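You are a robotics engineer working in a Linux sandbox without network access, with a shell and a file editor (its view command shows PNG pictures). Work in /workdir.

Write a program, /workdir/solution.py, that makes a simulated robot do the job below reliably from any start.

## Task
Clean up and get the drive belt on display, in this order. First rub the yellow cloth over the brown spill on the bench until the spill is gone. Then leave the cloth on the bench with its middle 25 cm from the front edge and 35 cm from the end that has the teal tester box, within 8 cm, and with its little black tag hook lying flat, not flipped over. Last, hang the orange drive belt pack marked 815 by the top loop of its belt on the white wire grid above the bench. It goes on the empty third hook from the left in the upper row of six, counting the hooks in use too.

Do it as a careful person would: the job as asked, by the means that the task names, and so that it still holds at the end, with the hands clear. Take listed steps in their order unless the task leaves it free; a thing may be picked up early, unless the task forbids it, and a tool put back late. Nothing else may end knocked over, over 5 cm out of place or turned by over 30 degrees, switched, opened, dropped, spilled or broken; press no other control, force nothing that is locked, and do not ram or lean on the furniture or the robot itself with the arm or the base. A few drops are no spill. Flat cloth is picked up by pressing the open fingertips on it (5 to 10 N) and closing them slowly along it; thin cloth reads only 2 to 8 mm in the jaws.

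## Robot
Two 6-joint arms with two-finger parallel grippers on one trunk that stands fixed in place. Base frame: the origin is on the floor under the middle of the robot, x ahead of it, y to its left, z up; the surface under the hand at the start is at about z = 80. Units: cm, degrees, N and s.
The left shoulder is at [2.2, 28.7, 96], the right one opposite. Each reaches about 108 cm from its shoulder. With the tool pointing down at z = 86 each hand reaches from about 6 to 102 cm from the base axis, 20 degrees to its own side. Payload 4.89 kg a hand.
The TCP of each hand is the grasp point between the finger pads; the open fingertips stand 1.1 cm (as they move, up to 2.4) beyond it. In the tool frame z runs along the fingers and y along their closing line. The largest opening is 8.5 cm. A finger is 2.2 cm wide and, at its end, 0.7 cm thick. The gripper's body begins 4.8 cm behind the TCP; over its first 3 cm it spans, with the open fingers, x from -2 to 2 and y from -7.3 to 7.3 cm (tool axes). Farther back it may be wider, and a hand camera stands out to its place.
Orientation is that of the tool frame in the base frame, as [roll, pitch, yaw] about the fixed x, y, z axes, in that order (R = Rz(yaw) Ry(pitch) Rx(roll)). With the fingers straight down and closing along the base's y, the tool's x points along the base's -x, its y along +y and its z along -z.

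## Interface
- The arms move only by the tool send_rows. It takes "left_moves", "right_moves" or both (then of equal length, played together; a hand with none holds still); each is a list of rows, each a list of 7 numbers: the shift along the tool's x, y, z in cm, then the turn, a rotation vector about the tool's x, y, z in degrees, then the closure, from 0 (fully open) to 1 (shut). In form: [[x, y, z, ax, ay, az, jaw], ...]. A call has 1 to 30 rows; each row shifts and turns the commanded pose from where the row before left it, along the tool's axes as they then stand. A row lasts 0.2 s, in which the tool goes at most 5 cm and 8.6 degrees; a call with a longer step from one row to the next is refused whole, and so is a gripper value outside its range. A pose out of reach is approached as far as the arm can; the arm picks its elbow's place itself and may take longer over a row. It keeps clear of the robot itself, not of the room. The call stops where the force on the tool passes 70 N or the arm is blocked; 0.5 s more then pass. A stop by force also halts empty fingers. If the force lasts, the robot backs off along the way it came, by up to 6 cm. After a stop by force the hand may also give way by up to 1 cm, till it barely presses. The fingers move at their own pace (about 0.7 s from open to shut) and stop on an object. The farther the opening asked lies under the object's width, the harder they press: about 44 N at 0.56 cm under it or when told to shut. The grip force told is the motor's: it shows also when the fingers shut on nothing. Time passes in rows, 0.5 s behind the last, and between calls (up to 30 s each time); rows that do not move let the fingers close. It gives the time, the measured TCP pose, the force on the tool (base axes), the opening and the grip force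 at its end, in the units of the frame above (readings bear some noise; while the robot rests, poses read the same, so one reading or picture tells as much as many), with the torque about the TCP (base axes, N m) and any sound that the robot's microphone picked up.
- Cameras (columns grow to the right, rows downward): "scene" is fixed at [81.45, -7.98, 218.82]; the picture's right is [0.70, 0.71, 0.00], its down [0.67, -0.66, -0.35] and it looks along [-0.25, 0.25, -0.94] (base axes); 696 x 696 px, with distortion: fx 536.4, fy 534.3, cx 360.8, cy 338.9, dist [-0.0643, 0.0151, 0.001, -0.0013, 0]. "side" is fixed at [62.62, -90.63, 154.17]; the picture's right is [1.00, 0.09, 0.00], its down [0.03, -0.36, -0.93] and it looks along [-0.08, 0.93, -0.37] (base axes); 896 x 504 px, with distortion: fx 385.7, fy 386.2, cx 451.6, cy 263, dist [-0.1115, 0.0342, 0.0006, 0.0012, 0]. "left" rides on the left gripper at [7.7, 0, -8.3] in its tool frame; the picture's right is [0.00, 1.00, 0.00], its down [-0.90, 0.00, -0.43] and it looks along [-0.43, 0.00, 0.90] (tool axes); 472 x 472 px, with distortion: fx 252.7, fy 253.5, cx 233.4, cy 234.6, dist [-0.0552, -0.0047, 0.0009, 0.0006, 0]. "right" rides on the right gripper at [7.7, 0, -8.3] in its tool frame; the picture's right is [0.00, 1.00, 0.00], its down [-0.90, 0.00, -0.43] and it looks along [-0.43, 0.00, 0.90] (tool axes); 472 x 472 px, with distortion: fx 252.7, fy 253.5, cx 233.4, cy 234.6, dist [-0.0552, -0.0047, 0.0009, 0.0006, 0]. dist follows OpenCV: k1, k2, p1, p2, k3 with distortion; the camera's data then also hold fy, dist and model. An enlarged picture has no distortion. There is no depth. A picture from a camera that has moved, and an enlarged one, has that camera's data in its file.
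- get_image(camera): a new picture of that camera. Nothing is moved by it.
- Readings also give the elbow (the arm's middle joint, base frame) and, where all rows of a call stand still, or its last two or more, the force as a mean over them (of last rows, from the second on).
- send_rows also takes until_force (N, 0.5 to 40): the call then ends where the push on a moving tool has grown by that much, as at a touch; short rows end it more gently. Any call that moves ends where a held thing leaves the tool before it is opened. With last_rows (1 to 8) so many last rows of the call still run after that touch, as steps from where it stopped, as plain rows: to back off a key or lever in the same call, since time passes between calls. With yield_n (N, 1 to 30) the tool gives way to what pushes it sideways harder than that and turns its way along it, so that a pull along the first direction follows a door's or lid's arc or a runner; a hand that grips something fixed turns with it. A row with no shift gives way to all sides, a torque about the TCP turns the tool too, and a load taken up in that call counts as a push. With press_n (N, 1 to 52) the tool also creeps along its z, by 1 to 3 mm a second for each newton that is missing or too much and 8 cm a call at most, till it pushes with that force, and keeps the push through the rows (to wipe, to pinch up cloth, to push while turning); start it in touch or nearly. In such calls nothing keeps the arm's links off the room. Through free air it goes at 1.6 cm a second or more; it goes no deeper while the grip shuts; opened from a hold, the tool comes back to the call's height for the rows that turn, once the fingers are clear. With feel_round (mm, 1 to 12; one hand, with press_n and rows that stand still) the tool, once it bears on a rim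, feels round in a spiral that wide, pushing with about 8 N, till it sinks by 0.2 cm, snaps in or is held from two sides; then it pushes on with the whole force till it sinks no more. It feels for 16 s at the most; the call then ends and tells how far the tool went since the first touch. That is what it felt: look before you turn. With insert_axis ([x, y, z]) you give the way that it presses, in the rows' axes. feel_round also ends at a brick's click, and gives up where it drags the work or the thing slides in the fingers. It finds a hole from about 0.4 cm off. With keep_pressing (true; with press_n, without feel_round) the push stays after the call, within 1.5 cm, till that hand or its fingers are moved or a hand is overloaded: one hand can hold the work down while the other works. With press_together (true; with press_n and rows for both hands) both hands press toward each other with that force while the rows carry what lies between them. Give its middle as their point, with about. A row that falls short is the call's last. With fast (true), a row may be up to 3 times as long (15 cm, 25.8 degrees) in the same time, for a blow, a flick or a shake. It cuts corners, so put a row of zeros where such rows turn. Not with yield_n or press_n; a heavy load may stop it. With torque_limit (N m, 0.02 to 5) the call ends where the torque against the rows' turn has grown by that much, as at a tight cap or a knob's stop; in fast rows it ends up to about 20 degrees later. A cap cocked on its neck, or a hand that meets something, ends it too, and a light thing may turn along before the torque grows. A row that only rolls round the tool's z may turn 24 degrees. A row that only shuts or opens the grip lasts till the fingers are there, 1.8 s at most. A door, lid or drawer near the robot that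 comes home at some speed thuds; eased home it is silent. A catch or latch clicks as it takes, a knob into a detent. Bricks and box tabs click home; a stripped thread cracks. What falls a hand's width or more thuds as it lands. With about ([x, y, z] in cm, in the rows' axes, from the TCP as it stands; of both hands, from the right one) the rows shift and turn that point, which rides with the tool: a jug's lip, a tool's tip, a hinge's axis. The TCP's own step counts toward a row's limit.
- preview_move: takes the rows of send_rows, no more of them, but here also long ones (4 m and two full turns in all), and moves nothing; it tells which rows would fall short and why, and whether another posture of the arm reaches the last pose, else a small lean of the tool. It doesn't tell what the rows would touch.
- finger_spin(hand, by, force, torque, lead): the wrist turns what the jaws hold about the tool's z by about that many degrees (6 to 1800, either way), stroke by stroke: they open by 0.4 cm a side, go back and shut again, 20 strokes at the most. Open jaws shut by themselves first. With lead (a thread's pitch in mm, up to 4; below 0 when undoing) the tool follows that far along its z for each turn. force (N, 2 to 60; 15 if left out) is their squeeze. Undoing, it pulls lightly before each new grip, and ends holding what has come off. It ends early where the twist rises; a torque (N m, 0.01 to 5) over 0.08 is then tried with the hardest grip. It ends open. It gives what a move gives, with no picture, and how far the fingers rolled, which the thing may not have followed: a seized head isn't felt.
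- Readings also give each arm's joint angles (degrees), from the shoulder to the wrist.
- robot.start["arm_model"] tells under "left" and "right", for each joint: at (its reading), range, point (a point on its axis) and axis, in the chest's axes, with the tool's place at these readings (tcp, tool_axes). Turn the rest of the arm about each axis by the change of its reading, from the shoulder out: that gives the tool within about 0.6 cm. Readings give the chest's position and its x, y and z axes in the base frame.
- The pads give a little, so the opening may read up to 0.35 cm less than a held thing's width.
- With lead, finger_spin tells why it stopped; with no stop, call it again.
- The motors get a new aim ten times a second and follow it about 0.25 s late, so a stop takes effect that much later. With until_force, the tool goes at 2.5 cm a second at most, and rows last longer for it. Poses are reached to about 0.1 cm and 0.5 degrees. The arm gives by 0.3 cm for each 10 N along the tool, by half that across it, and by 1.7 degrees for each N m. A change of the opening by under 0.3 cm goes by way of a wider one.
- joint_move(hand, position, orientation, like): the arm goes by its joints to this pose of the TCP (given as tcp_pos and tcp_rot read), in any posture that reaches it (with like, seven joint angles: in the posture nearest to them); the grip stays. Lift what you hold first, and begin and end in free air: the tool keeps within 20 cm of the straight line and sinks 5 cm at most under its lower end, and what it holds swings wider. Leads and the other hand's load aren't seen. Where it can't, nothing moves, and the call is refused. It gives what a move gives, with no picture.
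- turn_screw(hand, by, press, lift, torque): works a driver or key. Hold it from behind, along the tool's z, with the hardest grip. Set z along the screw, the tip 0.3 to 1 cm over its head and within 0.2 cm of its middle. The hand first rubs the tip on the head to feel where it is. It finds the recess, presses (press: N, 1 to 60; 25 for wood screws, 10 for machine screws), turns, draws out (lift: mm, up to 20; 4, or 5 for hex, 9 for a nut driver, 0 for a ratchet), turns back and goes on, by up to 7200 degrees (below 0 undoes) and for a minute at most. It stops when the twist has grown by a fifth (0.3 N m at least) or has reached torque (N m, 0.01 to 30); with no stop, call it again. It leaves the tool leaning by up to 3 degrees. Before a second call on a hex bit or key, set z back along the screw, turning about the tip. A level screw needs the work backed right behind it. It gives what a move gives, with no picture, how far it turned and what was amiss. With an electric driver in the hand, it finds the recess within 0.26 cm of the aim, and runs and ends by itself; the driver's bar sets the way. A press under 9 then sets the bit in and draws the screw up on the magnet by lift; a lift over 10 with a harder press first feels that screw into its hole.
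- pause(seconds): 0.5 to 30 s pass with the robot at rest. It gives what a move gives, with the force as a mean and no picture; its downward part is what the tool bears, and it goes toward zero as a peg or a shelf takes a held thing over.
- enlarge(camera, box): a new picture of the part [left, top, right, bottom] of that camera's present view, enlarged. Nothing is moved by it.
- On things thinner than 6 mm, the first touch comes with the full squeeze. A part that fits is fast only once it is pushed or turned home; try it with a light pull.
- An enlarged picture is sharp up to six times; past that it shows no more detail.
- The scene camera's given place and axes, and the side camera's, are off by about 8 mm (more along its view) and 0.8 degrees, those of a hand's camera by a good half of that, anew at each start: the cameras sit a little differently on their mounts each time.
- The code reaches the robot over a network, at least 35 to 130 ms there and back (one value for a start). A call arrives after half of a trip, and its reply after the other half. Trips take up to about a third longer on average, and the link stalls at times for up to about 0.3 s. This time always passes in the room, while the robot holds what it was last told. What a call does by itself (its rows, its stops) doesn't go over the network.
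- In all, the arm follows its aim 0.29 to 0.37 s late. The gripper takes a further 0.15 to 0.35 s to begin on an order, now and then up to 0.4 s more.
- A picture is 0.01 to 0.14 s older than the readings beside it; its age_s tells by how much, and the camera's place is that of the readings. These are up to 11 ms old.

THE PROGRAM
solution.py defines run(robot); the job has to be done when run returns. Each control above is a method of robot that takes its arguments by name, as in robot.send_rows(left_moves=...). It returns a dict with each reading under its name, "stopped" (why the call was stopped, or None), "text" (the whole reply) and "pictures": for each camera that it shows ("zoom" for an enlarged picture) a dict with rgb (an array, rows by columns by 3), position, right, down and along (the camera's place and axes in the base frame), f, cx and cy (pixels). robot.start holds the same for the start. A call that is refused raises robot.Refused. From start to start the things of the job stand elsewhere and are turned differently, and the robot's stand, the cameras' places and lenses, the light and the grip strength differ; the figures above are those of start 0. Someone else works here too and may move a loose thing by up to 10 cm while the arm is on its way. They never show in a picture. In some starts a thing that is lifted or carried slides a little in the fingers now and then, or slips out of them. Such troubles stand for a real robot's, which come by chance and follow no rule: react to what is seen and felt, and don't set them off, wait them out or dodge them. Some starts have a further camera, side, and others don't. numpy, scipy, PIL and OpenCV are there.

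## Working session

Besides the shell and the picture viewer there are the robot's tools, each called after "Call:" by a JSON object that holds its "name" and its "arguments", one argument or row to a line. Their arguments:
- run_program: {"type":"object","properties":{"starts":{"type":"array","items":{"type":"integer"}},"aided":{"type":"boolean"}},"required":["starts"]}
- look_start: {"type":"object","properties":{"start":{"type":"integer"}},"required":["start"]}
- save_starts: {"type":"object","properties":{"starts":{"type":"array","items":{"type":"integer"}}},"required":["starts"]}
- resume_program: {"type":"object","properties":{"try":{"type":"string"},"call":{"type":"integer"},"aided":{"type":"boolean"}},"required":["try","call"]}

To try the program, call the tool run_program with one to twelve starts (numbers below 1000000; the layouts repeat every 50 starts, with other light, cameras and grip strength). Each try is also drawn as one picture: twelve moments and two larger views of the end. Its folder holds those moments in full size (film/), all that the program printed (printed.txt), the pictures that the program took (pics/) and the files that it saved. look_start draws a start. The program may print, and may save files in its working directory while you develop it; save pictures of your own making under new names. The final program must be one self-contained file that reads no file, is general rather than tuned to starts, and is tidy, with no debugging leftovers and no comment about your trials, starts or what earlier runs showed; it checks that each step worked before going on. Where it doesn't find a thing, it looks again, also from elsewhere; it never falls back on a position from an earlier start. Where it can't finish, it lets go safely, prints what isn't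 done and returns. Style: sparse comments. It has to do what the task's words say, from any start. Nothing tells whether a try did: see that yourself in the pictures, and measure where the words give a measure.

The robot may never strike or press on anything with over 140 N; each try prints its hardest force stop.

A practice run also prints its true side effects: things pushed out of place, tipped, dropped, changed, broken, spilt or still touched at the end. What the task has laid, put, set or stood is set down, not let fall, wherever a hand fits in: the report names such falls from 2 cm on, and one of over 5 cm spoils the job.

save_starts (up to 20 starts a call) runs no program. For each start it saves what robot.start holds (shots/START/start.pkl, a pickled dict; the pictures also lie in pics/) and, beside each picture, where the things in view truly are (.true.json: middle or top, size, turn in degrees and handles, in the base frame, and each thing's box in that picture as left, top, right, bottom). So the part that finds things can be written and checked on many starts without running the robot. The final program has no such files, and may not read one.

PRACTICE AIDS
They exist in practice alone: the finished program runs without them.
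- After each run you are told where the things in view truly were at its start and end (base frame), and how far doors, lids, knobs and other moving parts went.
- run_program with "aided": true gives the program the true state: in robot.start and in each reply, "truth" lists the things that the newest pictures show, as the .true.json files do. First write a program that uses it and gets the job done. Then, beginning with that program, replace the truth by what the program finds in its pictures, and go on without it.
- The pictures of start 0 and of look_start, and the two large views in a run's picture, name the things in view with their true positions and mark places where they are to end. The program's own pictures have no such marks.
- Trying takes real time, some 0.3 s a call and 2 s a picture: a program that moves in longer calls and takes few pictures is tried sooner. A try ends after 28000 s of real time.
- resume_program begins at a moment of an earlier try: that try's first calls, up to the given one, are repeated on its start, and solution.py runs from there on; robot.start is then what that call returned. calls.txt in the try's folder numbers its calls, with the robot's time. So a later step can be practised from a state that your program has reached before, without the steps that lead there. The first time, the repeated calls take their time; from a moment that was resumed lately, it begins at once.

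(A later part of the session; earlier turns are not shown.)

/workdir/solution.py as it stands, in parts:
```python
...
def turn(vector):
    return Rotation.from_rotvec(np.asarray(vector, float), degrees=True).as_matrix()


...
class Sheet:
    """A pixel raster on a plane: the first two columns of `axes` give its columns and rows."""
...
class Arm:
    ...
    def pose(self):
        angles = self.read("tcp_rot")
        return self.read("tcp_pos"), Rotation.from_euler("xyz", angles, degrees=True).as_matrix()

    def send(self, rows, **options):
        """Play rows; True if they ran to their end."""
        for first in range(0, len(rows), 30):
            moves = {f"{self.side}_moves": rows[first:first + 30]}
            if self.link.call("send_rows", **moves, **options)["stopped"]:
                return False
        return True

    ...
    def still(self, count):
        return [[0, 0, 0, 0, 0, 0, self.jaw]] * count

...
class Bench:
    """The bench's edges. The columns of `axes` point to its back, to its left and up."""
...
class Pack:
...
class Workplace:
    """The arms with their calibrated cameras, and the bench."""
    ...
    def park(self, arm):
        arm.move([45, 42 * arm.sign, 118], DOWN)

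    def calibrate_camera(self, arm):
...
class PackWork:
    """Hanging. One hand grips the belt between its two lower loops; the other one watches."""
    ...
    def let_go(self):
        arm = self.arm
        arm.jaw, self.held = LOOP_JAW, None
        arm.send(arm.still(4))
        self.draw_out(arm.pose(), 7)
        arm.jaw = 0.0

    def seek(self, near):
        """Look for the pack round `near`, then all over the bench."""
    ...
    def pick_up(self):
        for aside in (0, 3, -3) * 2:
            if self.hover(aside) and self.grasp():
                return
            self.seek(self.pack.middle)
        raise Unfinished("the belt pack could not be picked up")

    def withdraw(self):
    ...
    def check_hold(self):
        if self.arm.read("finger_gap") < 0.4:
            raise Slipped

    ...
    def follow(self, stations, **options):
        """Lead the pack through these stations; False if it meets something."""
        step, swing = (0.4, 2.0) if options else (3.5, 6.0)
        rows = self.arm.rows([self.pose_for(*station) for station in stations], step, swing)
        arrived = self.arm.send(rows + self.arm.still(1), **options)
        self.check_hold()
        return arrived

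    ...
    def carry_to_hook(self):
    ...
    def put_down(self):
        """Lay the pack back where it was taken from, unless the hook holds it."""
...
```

Call:
{"name": "run_program", "arguments": {
  "starts": [66,67,68,69,70,77]
}}

```text
start 66: the program ran to its end; ended at 326 s after 170 calls; force stops 0; side effects: none; picture: runs/019_start66/film.png
truly, at the start (base frame, cm): microfibre cloth middle [74.0, -6.0, 80.5]; bench top top [70.0, 20.0, 80.0], turned -180.0 degrees; 815 drive belt pack middle [61.6, 36.0, 81.1], turned -94.0 degrees; third upper bench hook top [103.0, 27.5, 143.0], turned -90.0 degrees
truly, at the end (base frame, cm): microfibre cloth middle [55.6, -21.8, 80.5]; bench top top [70.0, 20.0, 80.0], turned -180.0 degrees; 815 drive belt pack middle [102.7, 27.5, 134.5], turned -90.0 degrees; third upper bench hook top [103.0, 27.5, 143.0], turned -90.0 degrees; front brake pad pack middle [60.0, 50.7, 80.5], turned -87.0 degrees; indicator bulb middle [70.0, -42.6, 83.2], turned -180.0 degrees; indicator bulb middle [70.0, -46.1, 83.2], turned -180.0 degrees; blackened bulb middle [70.0, -49.6, 83.2], turned -180.0 degrees; cloth hook middle [66.2, -37.3, 80.2], turned -51.0 degrees
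truly, parts that move: plugs drawer slides from 0 (shut) to 330 (open) mm: 0 at the start, 0 to 0 on the way, 0 at the end; tester power switch turns from -12 (shut) to 12 (open) degrees: -12 at the start, -12 to -12 on the way, -12 at the end; sundries drawer slides from 0 (shut) to 330 (open) mm: 0 at the start, 0 to 0 on the way, 0 at the end; test button slides from 0 (shut) to 4 (open) mm: -0 at the start, -0 to -0 on the way, -0 at the end; brakes drawer slides from 0 (shut) to 330 (open) mm: 0 at the start, 0 to 0 on the way, 0 at the end
pproached as far as the arm can: row 11 (row 11: joint 3 at its end (1 is at the shoulder); short by 0.6 cm and 0.0 degrees)']
spill: 0.0 of 32 cm2 left, 0% of its place hidden
tag: fits 0.88 face up, 0.72 flipped
cloth: 2.5 cm from its place
    ! 196.4 right [81.68, 21.18, 137.19] F [0.0, 0.6, 0.4] gap 8.55  ['right hand out of reach, approached as far as the arm can: row 3 (row 3: joint 3 at its end (1 is at the shoulder); short by 0.7 cm and 2.0 degrees)']
  [202] find_hook -> [ 98.24  27.51 142.89]
  [216] hover 0 -> (True, array([61.66, 36.09, 81.07]), array([ -0.  ,   0.  , -94.01]), np.float64(0.992))
  [224] grasp -> (True, array(2.09), array(24.))
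    ! 226.0 left [53.93, 36.52, 93.65] F [0.5, 0.1, 0.1] gap 2.09  ['heard: thud']
    ! 227.2 left [51.18, 32.29, 93.46] F [-0.5, 0.2, 0.1] gap 0.03 stopped in row 3 (left hand): the held thing left the tool; the commanded pose is now the  
the pack slipped out of the fingers
  [243] seek -> (array([61.29, 35.98, 81.07]), array([ -0.  ,   0.  , -94.52]), np.float64(0.966))
  [248] hover 0 -> (False, array([61.36, 35.99, 81.07]), array([  0.  ,  -0.  , -94.45]), np.float64(0.992))
  [261] seek -> (array([55.9 , 40.1 , 81.07]), array([ -0.  ,   0.  , -94.55]), np.float64(0.971))
  [266] hover 3 -> (True, array([56.02, 40.09, 81.07]), array([  0.  ,  -0.  , -94.62]), np.float64(0.993))
  [274] grasp -> (True, array(2.06), array(23.5))
  [286] watch -> (array([-6.92,  0.22,  2.96]), 'held', array([-0.  ,  0.1 ,  0.08]), array([-1.05, -0.03, -0.33]), array([0.2, 0.2, 0. ]))
  [288] watch -> (array([-2.87, -0.11,  1.79]), 'held', array([-0.02,  0.09,  0.08]), array([-1.02,  0.08, -0.34]), array([ 0.9,  0.3, -1.8]))
  [297] watch -> (array([ 1.27,  0.27, -0.09]), 'held', array([-0.04,  0.11,  0.16]), array([-1.14,  0.14, -0.21]), array([-0.9, -0.7, -1.1]))
  [300] watch -> (array([ 4.6 , -0.06,  0.07]), 'held', array([-0.04,  0.13,  0.16]), array([-1.13,  0.13, -0.18]), array([-0.2, -0.3, -2.1]))
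    ! 302.3 left [101.15, 27.43, 126.61] F [-1.1, 0.5, 0.6] gap 2.06 stopped in row 4 (left hand): the force on the tool changed by as much as was asked; the c 
  [302] thread -> True
  [307] see_hanging -> (array([ 4.52, -0.04, -0.61]), array([ 0.04, -0.01, -0.53]), np.float64(0.996), array([-0.28,  0.23,  3.16]))
  [311] see_hanging -> (array([ 4.52, -0.05, -0.62]), array([ 0.03,  0.01, -0.52]), np.float64(0.996), array([-0.55,  0.11,  8.06]))
pack: its eye is 4.5 cm along the hook, -0.0 aside, -0.6 above
finished

start 67: the program ran to its end; ended at 275 s after 139 calls; force stops 0; side effects: none; picture: runs/019_start67/film.png
truly, at the start (base frame, cm): microfibre cloth middle [69.0, -16.0, 80.5]; bench top top [65.0, 10.0, 80.0], turned -180.0 degrees; 815 drive belt pack middle [67.7, 21.8, 81.1], turned 162.0 degrees; third upper bench hook top [98.0, 17.5, 143.0], turned -90.0 degrees
truly, at the end (base frame, cm): microfibre cloth middle [50.6, -31.9, 80.5]; bench top top [65.0, 10.0, 80.0], turned -180.0 degrees; 815 drive belt pack middle [97.5, 17.5, 134.5], turned -90.0 degrees; third upper bench hook top [98.0, 17.5, 143.0], turned -90.0 degrees; front brake pad pack middle [59.8, 40.7, 80.5], turned -87.0 degrees; indicator bulb middle [65.0, -52.6, 83.2], turned -180.0 degrees; cloth hook middle [61.0, -47.5, 80.2], turned -49.0 degrees; indicator bulb middle [65.0, -56.1, 83.2], turned -180.0 degrees; bearing pack middle [59.0, 55.9, 80.6], turned -93.0 degrees; blackened bulb middle [65.0, -59.6, 83.2], turned -180.0 degrees
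truly, parts that move: plugs drawer slides from 0 (shut) to 330 (open) mm: 0 at the start, 0 to 0 on the way, 0 at the end; brakes drawer slides from 0 (shut) to 330 (open) mm: 0 at the start, 0 to 0 on the way, 0 at the end; parts scale tare button slides from 0 (shut) to 2 (open) mm: -0 at the start, -0 to -0 on the way, -0 at the end; sundries drawer slides from 0 (shut) to 330 (open) mm: 0 at the start, 0 to 0 on the way, 0 at the end; tester power switch turns from -12 (shut) to 12 (open) degrees: -12 at the start, -12 to -12 on the way, -12 at the end; test button slides from 0 (shut) to 4 (open) mm: -0 at the start, -0 to -0 on the way, -0 at the end; degreaser spray bottle trigger turns from 0 (shut) to 20 (open) degrees: -0 at the start, -0 to -0 on the way, -0 at the end
  cal [ 0.2  -0.22  0.3  -0.07  0.26  0.08] 79.99 808
  cal [ 0.06  0.19  0.01 -0.18 -0.06  0.61] 79.95 977
  [68] survey -> (array([25.2 ,  0.06, 79.97]), array([ 1.,  0., -0.]), np.float64(79.8), array([ 89.89, -70.12]), -1)
spill: 0.0 of 32 cm2 left, 0% of its place hidden
tag: fits 0.90 face up, 0.70 flipped
cloth: 2.3 cm from its place
  [200] find_hook -> [ 93.05  17.59 142.88]
  [213] hover 0 -> (True, array([67.66, 21.73, 81.07]), array([ -0.  ,   0.  , 161.95]), np.float64(0.986))
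  [222] grasp -> (True, array(2.08), array(31.2))
  [236] watch -> (array([-6.67,  0.17,  2.89]), 'held', array([-0.07,  0.1 , -0.07]), array([-1.22, -0.09, -0.24]), array([ 0. ,  0.3, -0.6]))
  [238] watch -> (array([-3.1 , -0.05,  1.63]), 'held', array([-0.07,  0.12, -0.06]), array([-1.25, -0.12, -0.28]), array([ 0.7, -0.1, -1.4]))
  [240] watch -> (array([-2.98,  0.11,  1.93]), 'held', array([-0.09,  0.15, -0.05]), array([-1.24, -0.19, -0.3 ]), array([ 0.5,  0.8, -1. ]))
  [248] watch -> (array([1.41, 0.04, 0.08]), 'held', array([-0.07,  0.16,  0.05]), array([-1.33, -0.04, -0.18]), array([-0.5, -0.7, -1.2]))
  [251] watch -> (array([ 4.61, -0.1 , -0.1 ]), 'held', array([-0.08,  0.15,  0.07]), array([-1.31, -0.03, -0.16]), array([ 0.4,  0.3, -1.1]))
    ! 253.0 left [96.1, 17.41, 126.61] F [0.0, -0.5, 0.2] gap 2.08 stopped in row 3 (left hand): the force on the tool changed by as much as was asked; the c 
  [253] thread -> True
  [257] see_hanging -> (array([ 4.52, -0.13, -0.56]), array([ 0.03,  0.15, -0.58]), np.float64(0.996), array([-0.43,  0.19,  3.  ]))
  [261] see_hanging -> (array([ 4.51, -0.14, -0.56]), array([ 0.02,  0.16, -0.58]), np.float64(0.996), array([-0.39,  0.16,  7.93]))
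pack: its eye is 4.5 cm along the hook, -0.1 aside, -0.6 above
finished

start 68: the program ran to its end; ended at 280 s after 137 calls; force stops 0; side effects: none; picture: runs/019_start68/film.png
truly, at the start (base frame, cm): microfibre cloth middle [64.0, -16.0, 80.5]; bench top top [60.0, 10.0, 80.0], turned -180.0 degrees; 815 drive belt pack middle [56.2, 21.7, 81.1], turned 48.0 degrees; third upper bench hook top [93.0, 17.5, 143.0], turned -90.0 degrees; front brake pad pack middle [91.9, 32.7, 136.3], turned -88.0 degrees; rear brake pad pack middle [91.9, 32.7, 106.3], turned -87.0 degrees; hand grip pack middle [94.0, -27.5, 133.7], turned -90.0 degrees; front brake pad pack middle [53.0, 40.7, 80.5], turned -87.0 degrees
truly, at the end (base frame, cm): microfibre cloth middle [45.6, -31.7, 80.5]; bench top top [60.0, 10.0, 80.0], turned -180.0 degrees; 815 drive belt pack middle [92.5, 17.5, 134.5], turned -90.0 degrees; third upper bench hook top [93.0, 17.5, 143.0], turned -90.0 degrees; front brake pad pack middle [53.0, 40.7, 80.5], turned -87.0 degrees; indicator bulb middle [60.0, -52.6, 83.2], turned -180.0 degrees; cloth hook middle [55.9, -47.4, 80.2], turned -52.0 degrees; indicator bulb middle [60.0, -56.1, 83.2], turned -180.0 degrees; bearing pack middle [52.2, 55.9, 80.6], turned -93.0 degrees; blackened bulb middle [60.0, -59.6, 83.2], turned -180.0 degrees; bulb rack middle [60.0, -58.0, 81.2], turned 180.0 degrees
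truly, parts that move: plugs drawer slides from 0 (shut) to 330 (open) mm: 0 at the start, 0 to 0 on the way, 0 at the end; parts scale tare button slides from 0 (shut) to 2 (open) mm: -0 at the start, -0 to -0 on the way, -0 at the end; sundries drawer slides from 0 (shut) to 330 (open) mm: 0 at the start, 0 to 0 on the way, 0 at the end; tester power switch turns from -12 (shut) to 12 (open) degrees: -12 at the start, -12 to -12 on the way, -12 at the end; test button slides from 0 (shut) to 4 (open) mm: -0 at the start, -0 to -0 on the way, -0 at the end; degreaser spray bottle trigger turns from 0 (shut) to 20 (open) degrees: -0 at the start, -0 to -0 on the way, -0 at the end
  cal [-0.03  0.08  0.98 -0.04 -0.17  0.43] 79.99 630
  cal [ 0.47  0.14 -0.89  0.16 -0.08  0.13] 79.95 912
  [68] survey -> (array([20.16,  0.05, 79.97]), array([ 1.,  0., -0.]), np.float64(79.7), array([ 89.88, -69.77]), -1)
spill: 0.0 of 32 cm2 left, 0% of its place hidden
tag: fits 0.92 face up, 0.69 flipped
cloth: 2.3 cm from its place
  [199] find_hook -> [ 88.05  17.6  142.8 ]
  [217] hover 0 -> (True, array([56.07, 21.71, 81.07]), array([-0.  ,  0.  , 47.64]), np.float64(0.994))
  [226] grasp -> (True, array(2.07), array(33.9))
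  [241] watch -> (array([-7.03, -0.25,  2.98]), 'held', array([-0.02,  0.15, -0.04]), array([-0.33,  0.01, -0.45]), array([-0.3,  0.2, -1.6]))
  [244] watch -> (array([-2.94, -0.09,  1.96]), 'held', array([-0.05,  0.19, -0.  ]), array([-0.39, -0.02, -0.47]), array([ 0.1, -0.6, -1.5]))
  [252] watch -> (array([ 1.38,  0.05, -0.11]), 'held', array([-0.04,  0.2 ,  0.08]), array([-0.52,  0.2 , -0.31]), array([-0.3,  0.1, -2.1]))
  [255] watch -> (array([4.61, 0.05, 0.07]), 'held', array([-0.05,  0.21,  0.09]), array([-0.55,  0.12, -0.3 ]), array([-0.9, -0.4, -2.4]))
    ! 256.8 left [91.06, 17.41, 126.63] F [-0.1, 0.0, -0.1] gap 2.07 stopped in row 4 (left hand): the force on the tool changed by as much as was asked; the c 
  [257] thread -> True
  [261] see_hanging -> (array([ 4.56, -0.08, -0.51]), array([ 0.04,  0.25, -0.66]), np.float64(0.995), array([-0.37,  0.31,  3.05]))
  [266] see_hanging -> (array([ 4.55, -0.08, -0.51]), array([ 0.01,  0.27, -0.63]), np.float64(0.995), array([-0.44,  0.21,  8.01]))
pack: its eye is 4.6 cm along the hook, -0.1 aside, -0.5 above
finished

start 69: the program ran to its end; ended at 274 s after 138 calls; force stops 0; side effects: none; picture: runs/019_start69/film.png
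truly, at the start (base frame, cm): microfibre cloth middle [69.0, -11.0, 80.5]; bench top top [65.0, 15.0, 80.0], turned -180.0 degrees; 815 drive belt pack middle [59.8, 21.7, 81.1], turned -153.0 degrees; third upper bench hook top [98.0, 22.5, 143.0], turned -90.0 degrees
truly, at the end (base frame, cm): microfibre cloth middle [50.4, -26.9, 80.5]; bench top top [65.0, 15.0, 80.0], turned -180.0 degrees; 815 drive belt pack middle [97.6, 22.5, 134.5], turned -90.0 degrees; third upper bench hook top [98.0, 22.5, 143.0], turned -90.0 degrees; front brake pad pack middle [53.2, 45.7, 80.5], turned -87.0 degrees; indicator bulb middle [65.0, -47.6, 83.2], turned -180.0 degrees; indicator bulb middle [65.0, -51.1, 83.2], turned -180.0 degrees; cloth hook middle [60.6, -42.8, 80.2], turned -53.0 degrees; blackened bulb middle [65.0, -54.6, 83.2], turned -180.0 degrees; bearing pack middle [52.4, 60.9, 80.6], turned -93.0 degrees; bulb rack middle [65.0, -53.0, 81.2], turned 180.0 degrees
truly, parts that move: tester power switch turns from -12 (shut) to 12 (open) degrees: -12 at the start, -12 to -12 on the way, -12 at the end; degreaser spray bottle trigger turns from 0 (shut) to 20 (open) degrees: -0 at the start, -0 to -0 on the way, -0 at the end; plugs drawer slides from 0 (shut) to 330 (open) mm: 0 at the start, 0 to 0 on the way, 0 at the end; sundries drawer slides from 0 (shut) to 330 (open) mm: 0 at the start, 0 to 0 on the way, 0 at the end; test button slides from 0 (shut) to 4 (open) mm: -0 at the start, -0 to -0 on the way, -0 at the end
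  cal [-0.27 -0.05 -0.79  0.18 -0.12 -0.05] 79.95 640
  cal [ 0.26 -0.19 -0.23  0.16  0.24 -0.23] 79.97 941
  [66] survey -> (array([25.09,  0.1 , 79.96]), array([ 1.,  0., -0.]), np.float64(80.1), array([ 94.84, -65.17]), -1)
    ! 116.5 right [56.05, -34.65, 83.91] F [-0.4, -0.5, -0.3] gap 5.14 stopped in row 4 (right hand): the held thing left the tool; the commanded pose is now the 
spill: 0.0 of 33 cm2 left, 0% of its place hidden
tag: fits 0.93 face up, 0.68 flipped
cloth: 2.2 cm from its place
  [199] find_hook -> [ 93.08  22.51 142.85]
  [213] hover 0 -> (True, array([59.91, 21.61, 81.06]), array([   0.  ,   -0.  , -153.18]), np.float64(0.992))
  [222] grasp -> (True, array(2.06), array(34.1))
  [235] watch -> (array([-7.12, -0.32,  3.02]), 'held', array([-0.01,  0.05, -0.19]), array([-0.12, -0.1 , -0.7 ]), array([ 0.1, -0.2, -1.6]))
  [237] watch -> (array([-3.  ,  0.07,  1.93]), 'held', array([-0.06,  0.08, -0.11]), array([-0.05, -0.1 , -0.75]), array([-0.3,  1.5, -2.1]))
  [246] watch -> (array([1.33, 0.21, 0.04]), 'held', array([-0.02,  0.1 , -0.03]), array([-0.19,  0.04, -0.58]), array([ 0.2,  0.1, -1.6]))
  [249] watch -> (array([ 4.6 , -0.06, -0.05]), 'held', array([-0.03,  0.1 , -0.01]), array([-0.21,  0.04, -0.53]), array([ 0. , -0.1, -2.1]))
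    ! 250.4 left [96.13, 22.34, 126.63] F [-0.8, 0.2, -0.1] gap 2.06 stopped in row 3 (left hand): the force on the tool changed by as much as was asked; the c 
  [250] thread -> True
  [254] see_hanging -> (array([ 4.45, -0.14, -0.57]), array([ 0.02, -0.23, -0.74]), np.float64(0.995), array([-0.31,  0.21,  2.83]))
  [258] see_hanging -> (array([ 4.44, -0.14, -0.57]), array([ 0.02, -0.22, -0.74]), np.float64(0.995), array([-0.19,  0.23,  7.93]))
pack: its eye is 4.4 cm along the hook, -0.1 aside, -0.6 above
finished

start 70: the program ran to its end; ended at 277 s after 137 calls; force stops 0; side effects: none; picture: runs/019_start70/film.png
truly, at the start (base frame, cm): microfibre cloth middle [74.0, -11.0, 80.5]; bench top top [70.0, 15.0, 80.0], turned -180.0 degrees; 815 drive belt pack middle [58.8, 31.0, 81.1], turned -94.0 degrees; third upper bench hook top [103.0, 22.5, 143.0], turned -90.0 degrees
truly, at the end (base frame, cm): microfibre cloth middle [55.3, -27.0, 80.6]; bench top top [70.0, 15.0, 80.0], turned -180.0 degrees; 815 drive belt pack middle [102.4, 22.5, 134.5], turned -90.0 degrees; third upper bench hook top [103.0, 22.5, 143.0], turned -90.0 degrees; front brake pad pack middle [57.2, 45.7, 80.5], turned -87.0 degrees; indicator bulb middle [70.0, -47.6, 83.2], turned -180.0 degrees; cloth hook middle [66.1, -42.2, 80.2], turned -47.0 degrees; bearing pack middle [56.4, 60.9, 80.6], turned -93.0 degrees; indicator bulb middle [70.0, -51.1, 83.2], turned -180.0 degrees; blackened bulb middle [70.0, -54.6, 83.2], turned -180.0 degrees
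truly, parts that move: tester power switch turns from -12 (shut) to 12 (open) degrees: -12 at the start, -12 to -12 on the way, -12 at the end; test button slides from 0 (shut) to 4 (open) mm: -0 at the start, -0 to -0 on the way, -0 at the end
  cal [-0.03  0.03 -0.13 -0.36 -0.17  0.08] 79.97 764
  cal [-0.37  0.49 -0.29  0.15  0.11  0.07] 79.94 1023
  [69] survey -> (array([29.89,  0.08, 79.96]), array([ 1.,  0., -0.]), np.float64(80.2), array([ 94.86, -65.11]), -1)
spill: 0.0 of 33 cm2 left, 0% of its place hidden
tag: fits 0.92 face up, 0.71 flipped
cloth: 2.2 cm from its place
  [204] find_hook -> [ 97.99  22.53 142.77]
  [219] hover 0 -> (True, array([58.86, 30.98, 81.06]), array([  0.  ,  -0.  , -94.13]), np.float64(0.992))
  [227] grasp -> (True, array(2.11), array(26.1))
  [239] watch -> (array([-5.72,  0.33,  2.09]), 'held', array([-0.15,  0.16, -0.12]), array([-5.01, -0.38, -0.22]), array([-0.3, -0.1, -2.1]))
  [241] watch -> (array([-2.97, -0.02,  1.92]), 'held', array([-0.15,  0.19, -0.11]), array([-5.07, -0.26, -0.19]), array([ 0.4,  0.8, -1. ]))
  [249] watch -> (array([ 1.38,  0.08, -0.03]), 'held', array([-0.15,  0.19, -0.03]), array([-5.12, -0.24, -0.07]), array([ 0.7,  0.1, -2.4]))
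  [252] watch -> (array([ 4.48, -0.11,  0.01]), 'held', array([-0.13,  0.18, -0.02]), array([-5.12, -0.13, -0.06]), array([-0.3, -0.8, -1.4]))
    ! 254.4 left [100.96, 22.44, 126.47] F [-0.2, -0.2, 0.2] gap 2.11 stopped in row 4 (left hand): the force on the tool changed by as much as was asked; the c 
  [254] thread -> True
  [259] see_hanging -> (array([ 4.43, -0.05, -0.55]), array([ 0.02, -0.22, -0.71]), np.float64(0.996), array([-0.47,  0.31,  2.91]))
  [262] see_hanging -> (array([ 4.41, -0.06, -0.55]), array([ 0.02, -0.22, -0.71]), np.float64(0.996), array([-0.32,  0.13,  8.01]))
pack: its eye is 4.4 cm along the hook, -0.1 aside, -0.6 above
finished

start 77: the program ran to its end; ended at 279 s after 138 calls; force stops 0; side effects: none; picture: runs/019_start77/film.png
truly, at the start (base frame, cm): microfibre cloth middle [79.0, -11.0, 80.5]; bench top top [75.0, 15.0, 80.0], turned -180.0 degrees; 815 drive belt pack middle [65.2, 31.0, 81.1], turned -94.0 degrees; third upper bench hook top [108.0, 22.5, 143.0], turned -90.0 degrees
truly, at the end (base frame, cm): microfibre cloth middle [60.2, -26.8, 80.6]; bench top top [75.0, 15.0, 80.0], turned -180.0 degrees; 815 drive belt pack middle [107.4, 22.5, 134.5], turned -90.0 degrees; third upper bench hook top [108.0, 22.5, 143.0], turned -90.0 degrees; front brake pad pack middle [63.6, 45.7, 80.5], turned -87.0 degrees
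truly, parts that move: plugs drawer slides from 0 (shut) to 330 (open) mm: 0 at the start, 0 to 0 on the way, 0 at the end; sundries drawer slides from 0 (shut) to 330 (open) mm: 0 at the start, 0 to 0 on the way, 0 at the end; tester power switch turns from -12 (shut) to 12 (open) degrees: -12 at the start, -12 to -12 on the way, -12 at the end; test button slides from 0 (shut) to 4 (open) mm: -0 at the start, -0 to -0 on the way, -0 at the end; degreaser spray bottle trigger turns from 0 (shut) to 20 (open) degrees: -0 at the start, -0 to -0 on the way, -0 at the end
  cal [ 0.45 -0.26  0.5  -0.13 -0.2  -0.23] 79.97 1031
  cal [ 0.16  0.01 -0.11 -0.28 -0.39 -0.07] 79.95 963
  [71] survey -> (array([34.94,  0.02, 79.96]), array([ 1.,  0., -0.]), np.float64(79.9), array([ 94.96, -64.7 ]), -1)
    ! 74.8 right [76.76, -13.27, 124.81] F [-0.3, -0.1, -0.5] gap 8.51  ['right hand out of reach, approached as far as the arm can: row 11 (row 11: joint 3 at its end (1 is at the shoulder); short by 2.8 cm and 0.0 degrees)']
    ! 123.8 right [66.16, -34.04, 83.68] F [0.8, -0.6, -0.8] gap 5.1 stopped in row 4 (right hand): the held thing left the tool; the commanded pose is now the 
spill: 0.0 of 33 cm2 left, 0% of its place hidden
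tag: fits 0.92 face up, 0.69 flipped
cloth: 2.3 cm from its place
    ! 203.3 right [86.67, 15.87, 137.46] F [-0.2, -0.3, 0.2] gap 8.53  ['right hand out of reach, approached as far as the arm can: row 3 (row 3: joint 3 at its end (1 is at the shoulder); short by 0.8 cm and 3.0 degrees)']
  [209] find_hook -> [102.95  22.57 142.79]
  [219] hover 0 -> (True, array([65.26, 31.1 , 81.06]), array([  0.  ,  -0.  , -94.08]), np.float64(0.993))
  [228] grasp -> (True, array(2.09), array(19.6))
  [240] watch -> (array([-7.  , -0.24,  3.4 ]), 'held', array([-0.14,  0.19, -0.04]), array([-1.12, -0.31, -0.18]), array([ 0.2, -0.5, -1.2]))
  [242] watch -> (array([-2.98,  0.09,  1.77]), 'held', array([-0.16,  0.21, -0.01]), array([-1.09, -0.26, -0.17]), array([ 0.4,  0.1, -1.9]))
  [250] watch -> (array([ 1.61,  0.06, -0.2 ]), 'held', array([-0.14,  0.22,  0.11]), array([-1.16, -0.22, -0.01]), array([ 0.3,  0.8, -1.6]))
  [253] watch -> (array([4.5 , 0.12, 0.05]), 'held', array([-0.13,  0.22,  0.13]), array([-1.17, -0.19, -0.  ]), array([ 0.2, -0.3, -1.5]))
    ! 255.4 left [105.88, 22.27, 126.61] F [-0.8, -0.2, 0.2] gap 2.09 stopped in row 4 (left hand): the force on the tool changed by as much as was asked; the c 
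  [255] thread -> True
  [260] see_hanging -> (array([ 4.45, -0.18, -0.43]), array([ 0.04,  0.16, -1.13]), np.float64(0.996), array([-0.51,  0.38,  3.08]))
  [264] see_hanging -> (array([ 4.46, -0.18, -0.43]), array([ 0.04,  0.16, -1.14]), np.float64(0.996), array([-0.36,  0.49,  8.07]))
pack: its eye is 4.5 cm along the hook, -0.2 aside, -0.4 above
finished
```

```bash
cd /workdir; cp solution.py out/solution_good_019.py; cat > dev/tail_drop.py <<'E'

def quick(robot):
    place=Workplace(robot)
    T={t['name']:t for t in robot.start['truth']}
    for arm in place.arms.values(): place.park(arm)
    for arm in place.arms.values(): h=place.calibrate_camera(arm); place.park(arm)
    b=Bench.__new__(Bench); c=T['bench top']['top']
    b.back,b.left,b.axes=X,Y,np.eye(3); b.height=h; b.origin=np.array([c[0]-40,0,h]); b.depth=80; b.ends={1:c[1]+80,-1:c[1]-80}
    place.bench=b; place.tops=[]; place.plan=Sheet(h*Z,np.eye(3),(0,135),(-125,135),3)
    PackWork.find_hook=lambda s:np.array(T['third upper bench hook']['top'])+[-4.95,0,-0.18]
    W=PackWork(place); t=T['815 drive belt pack']; W.pack=Pack(np.array(t['centre']),turn(t['yaw']*Z))
    return W,np.random.default_rng(int(abs(t['yaw'])*1000+t['centre'][0]*10+robot.start['left_ft_force'][0]*7919)%100000)
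drop={'at':None}
_send2=Arm.send
def _s2(self,rows,**o):
    if drop['at'] is not None and self.jaw==1.0 and self.side=='left' and drop['armed']:
        rows=[list(r) for r in rows]
        if drop['at']<len(rows):
            k=drop['at']; drop['at']=None
            rows+=self.still(max(0,k+7-len(rows)))
            for r in rows[k:k+5]: r[6]=0.62
            p,A=self.pose()
            for r in rows[:k+2]: p=p+A@r[:3]; A=A@turn(r[3:6])
            print('DROP at',p,'tilt',round(np.degrees(np.arccos(-A[2,2]))))
            r=_send2(self,rows+self.still(2),**o); return r
        drop['at']-=len(rows)
    return _send2(self,rows,**o)
Arm.send=_s2
def where(robot):
    t=[t for t in robot.get_image(camera='scene')['truth'] if '815' in t['name']]
    print('TRUE',[(x['centre'],x.get('yaw'),x.get('tilt')) for x in t])
def run(robot):
    W,rng=quick(robot)
    for k in range(8):
        drop.update(at=int(rng.integers(5,42)),armed=False)
        try:
            W.pick_up(); drop['armed']=True
            W.carry_to_hook()
            if drop['at'] is not None: drop['at']=0; W.follow([(-7,3,25)])
            W.arm.send(W.arm.still(3)); W.check_hold()
            print('still held'); W.put_down()
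        except Slipped:
            W.let_go()
        except Unfinished as e:
            print(e); return
        here=W.arm.pose()[0]; W.withdraw(); where(robot)
        try: W.seek(here)
        except Unfinished as e:
            print(e); return
E
cat src/*.py dev/log.py dev/tail_drop.py > solution.py; python3 -c "import solution"
```

```text
(no output)
```

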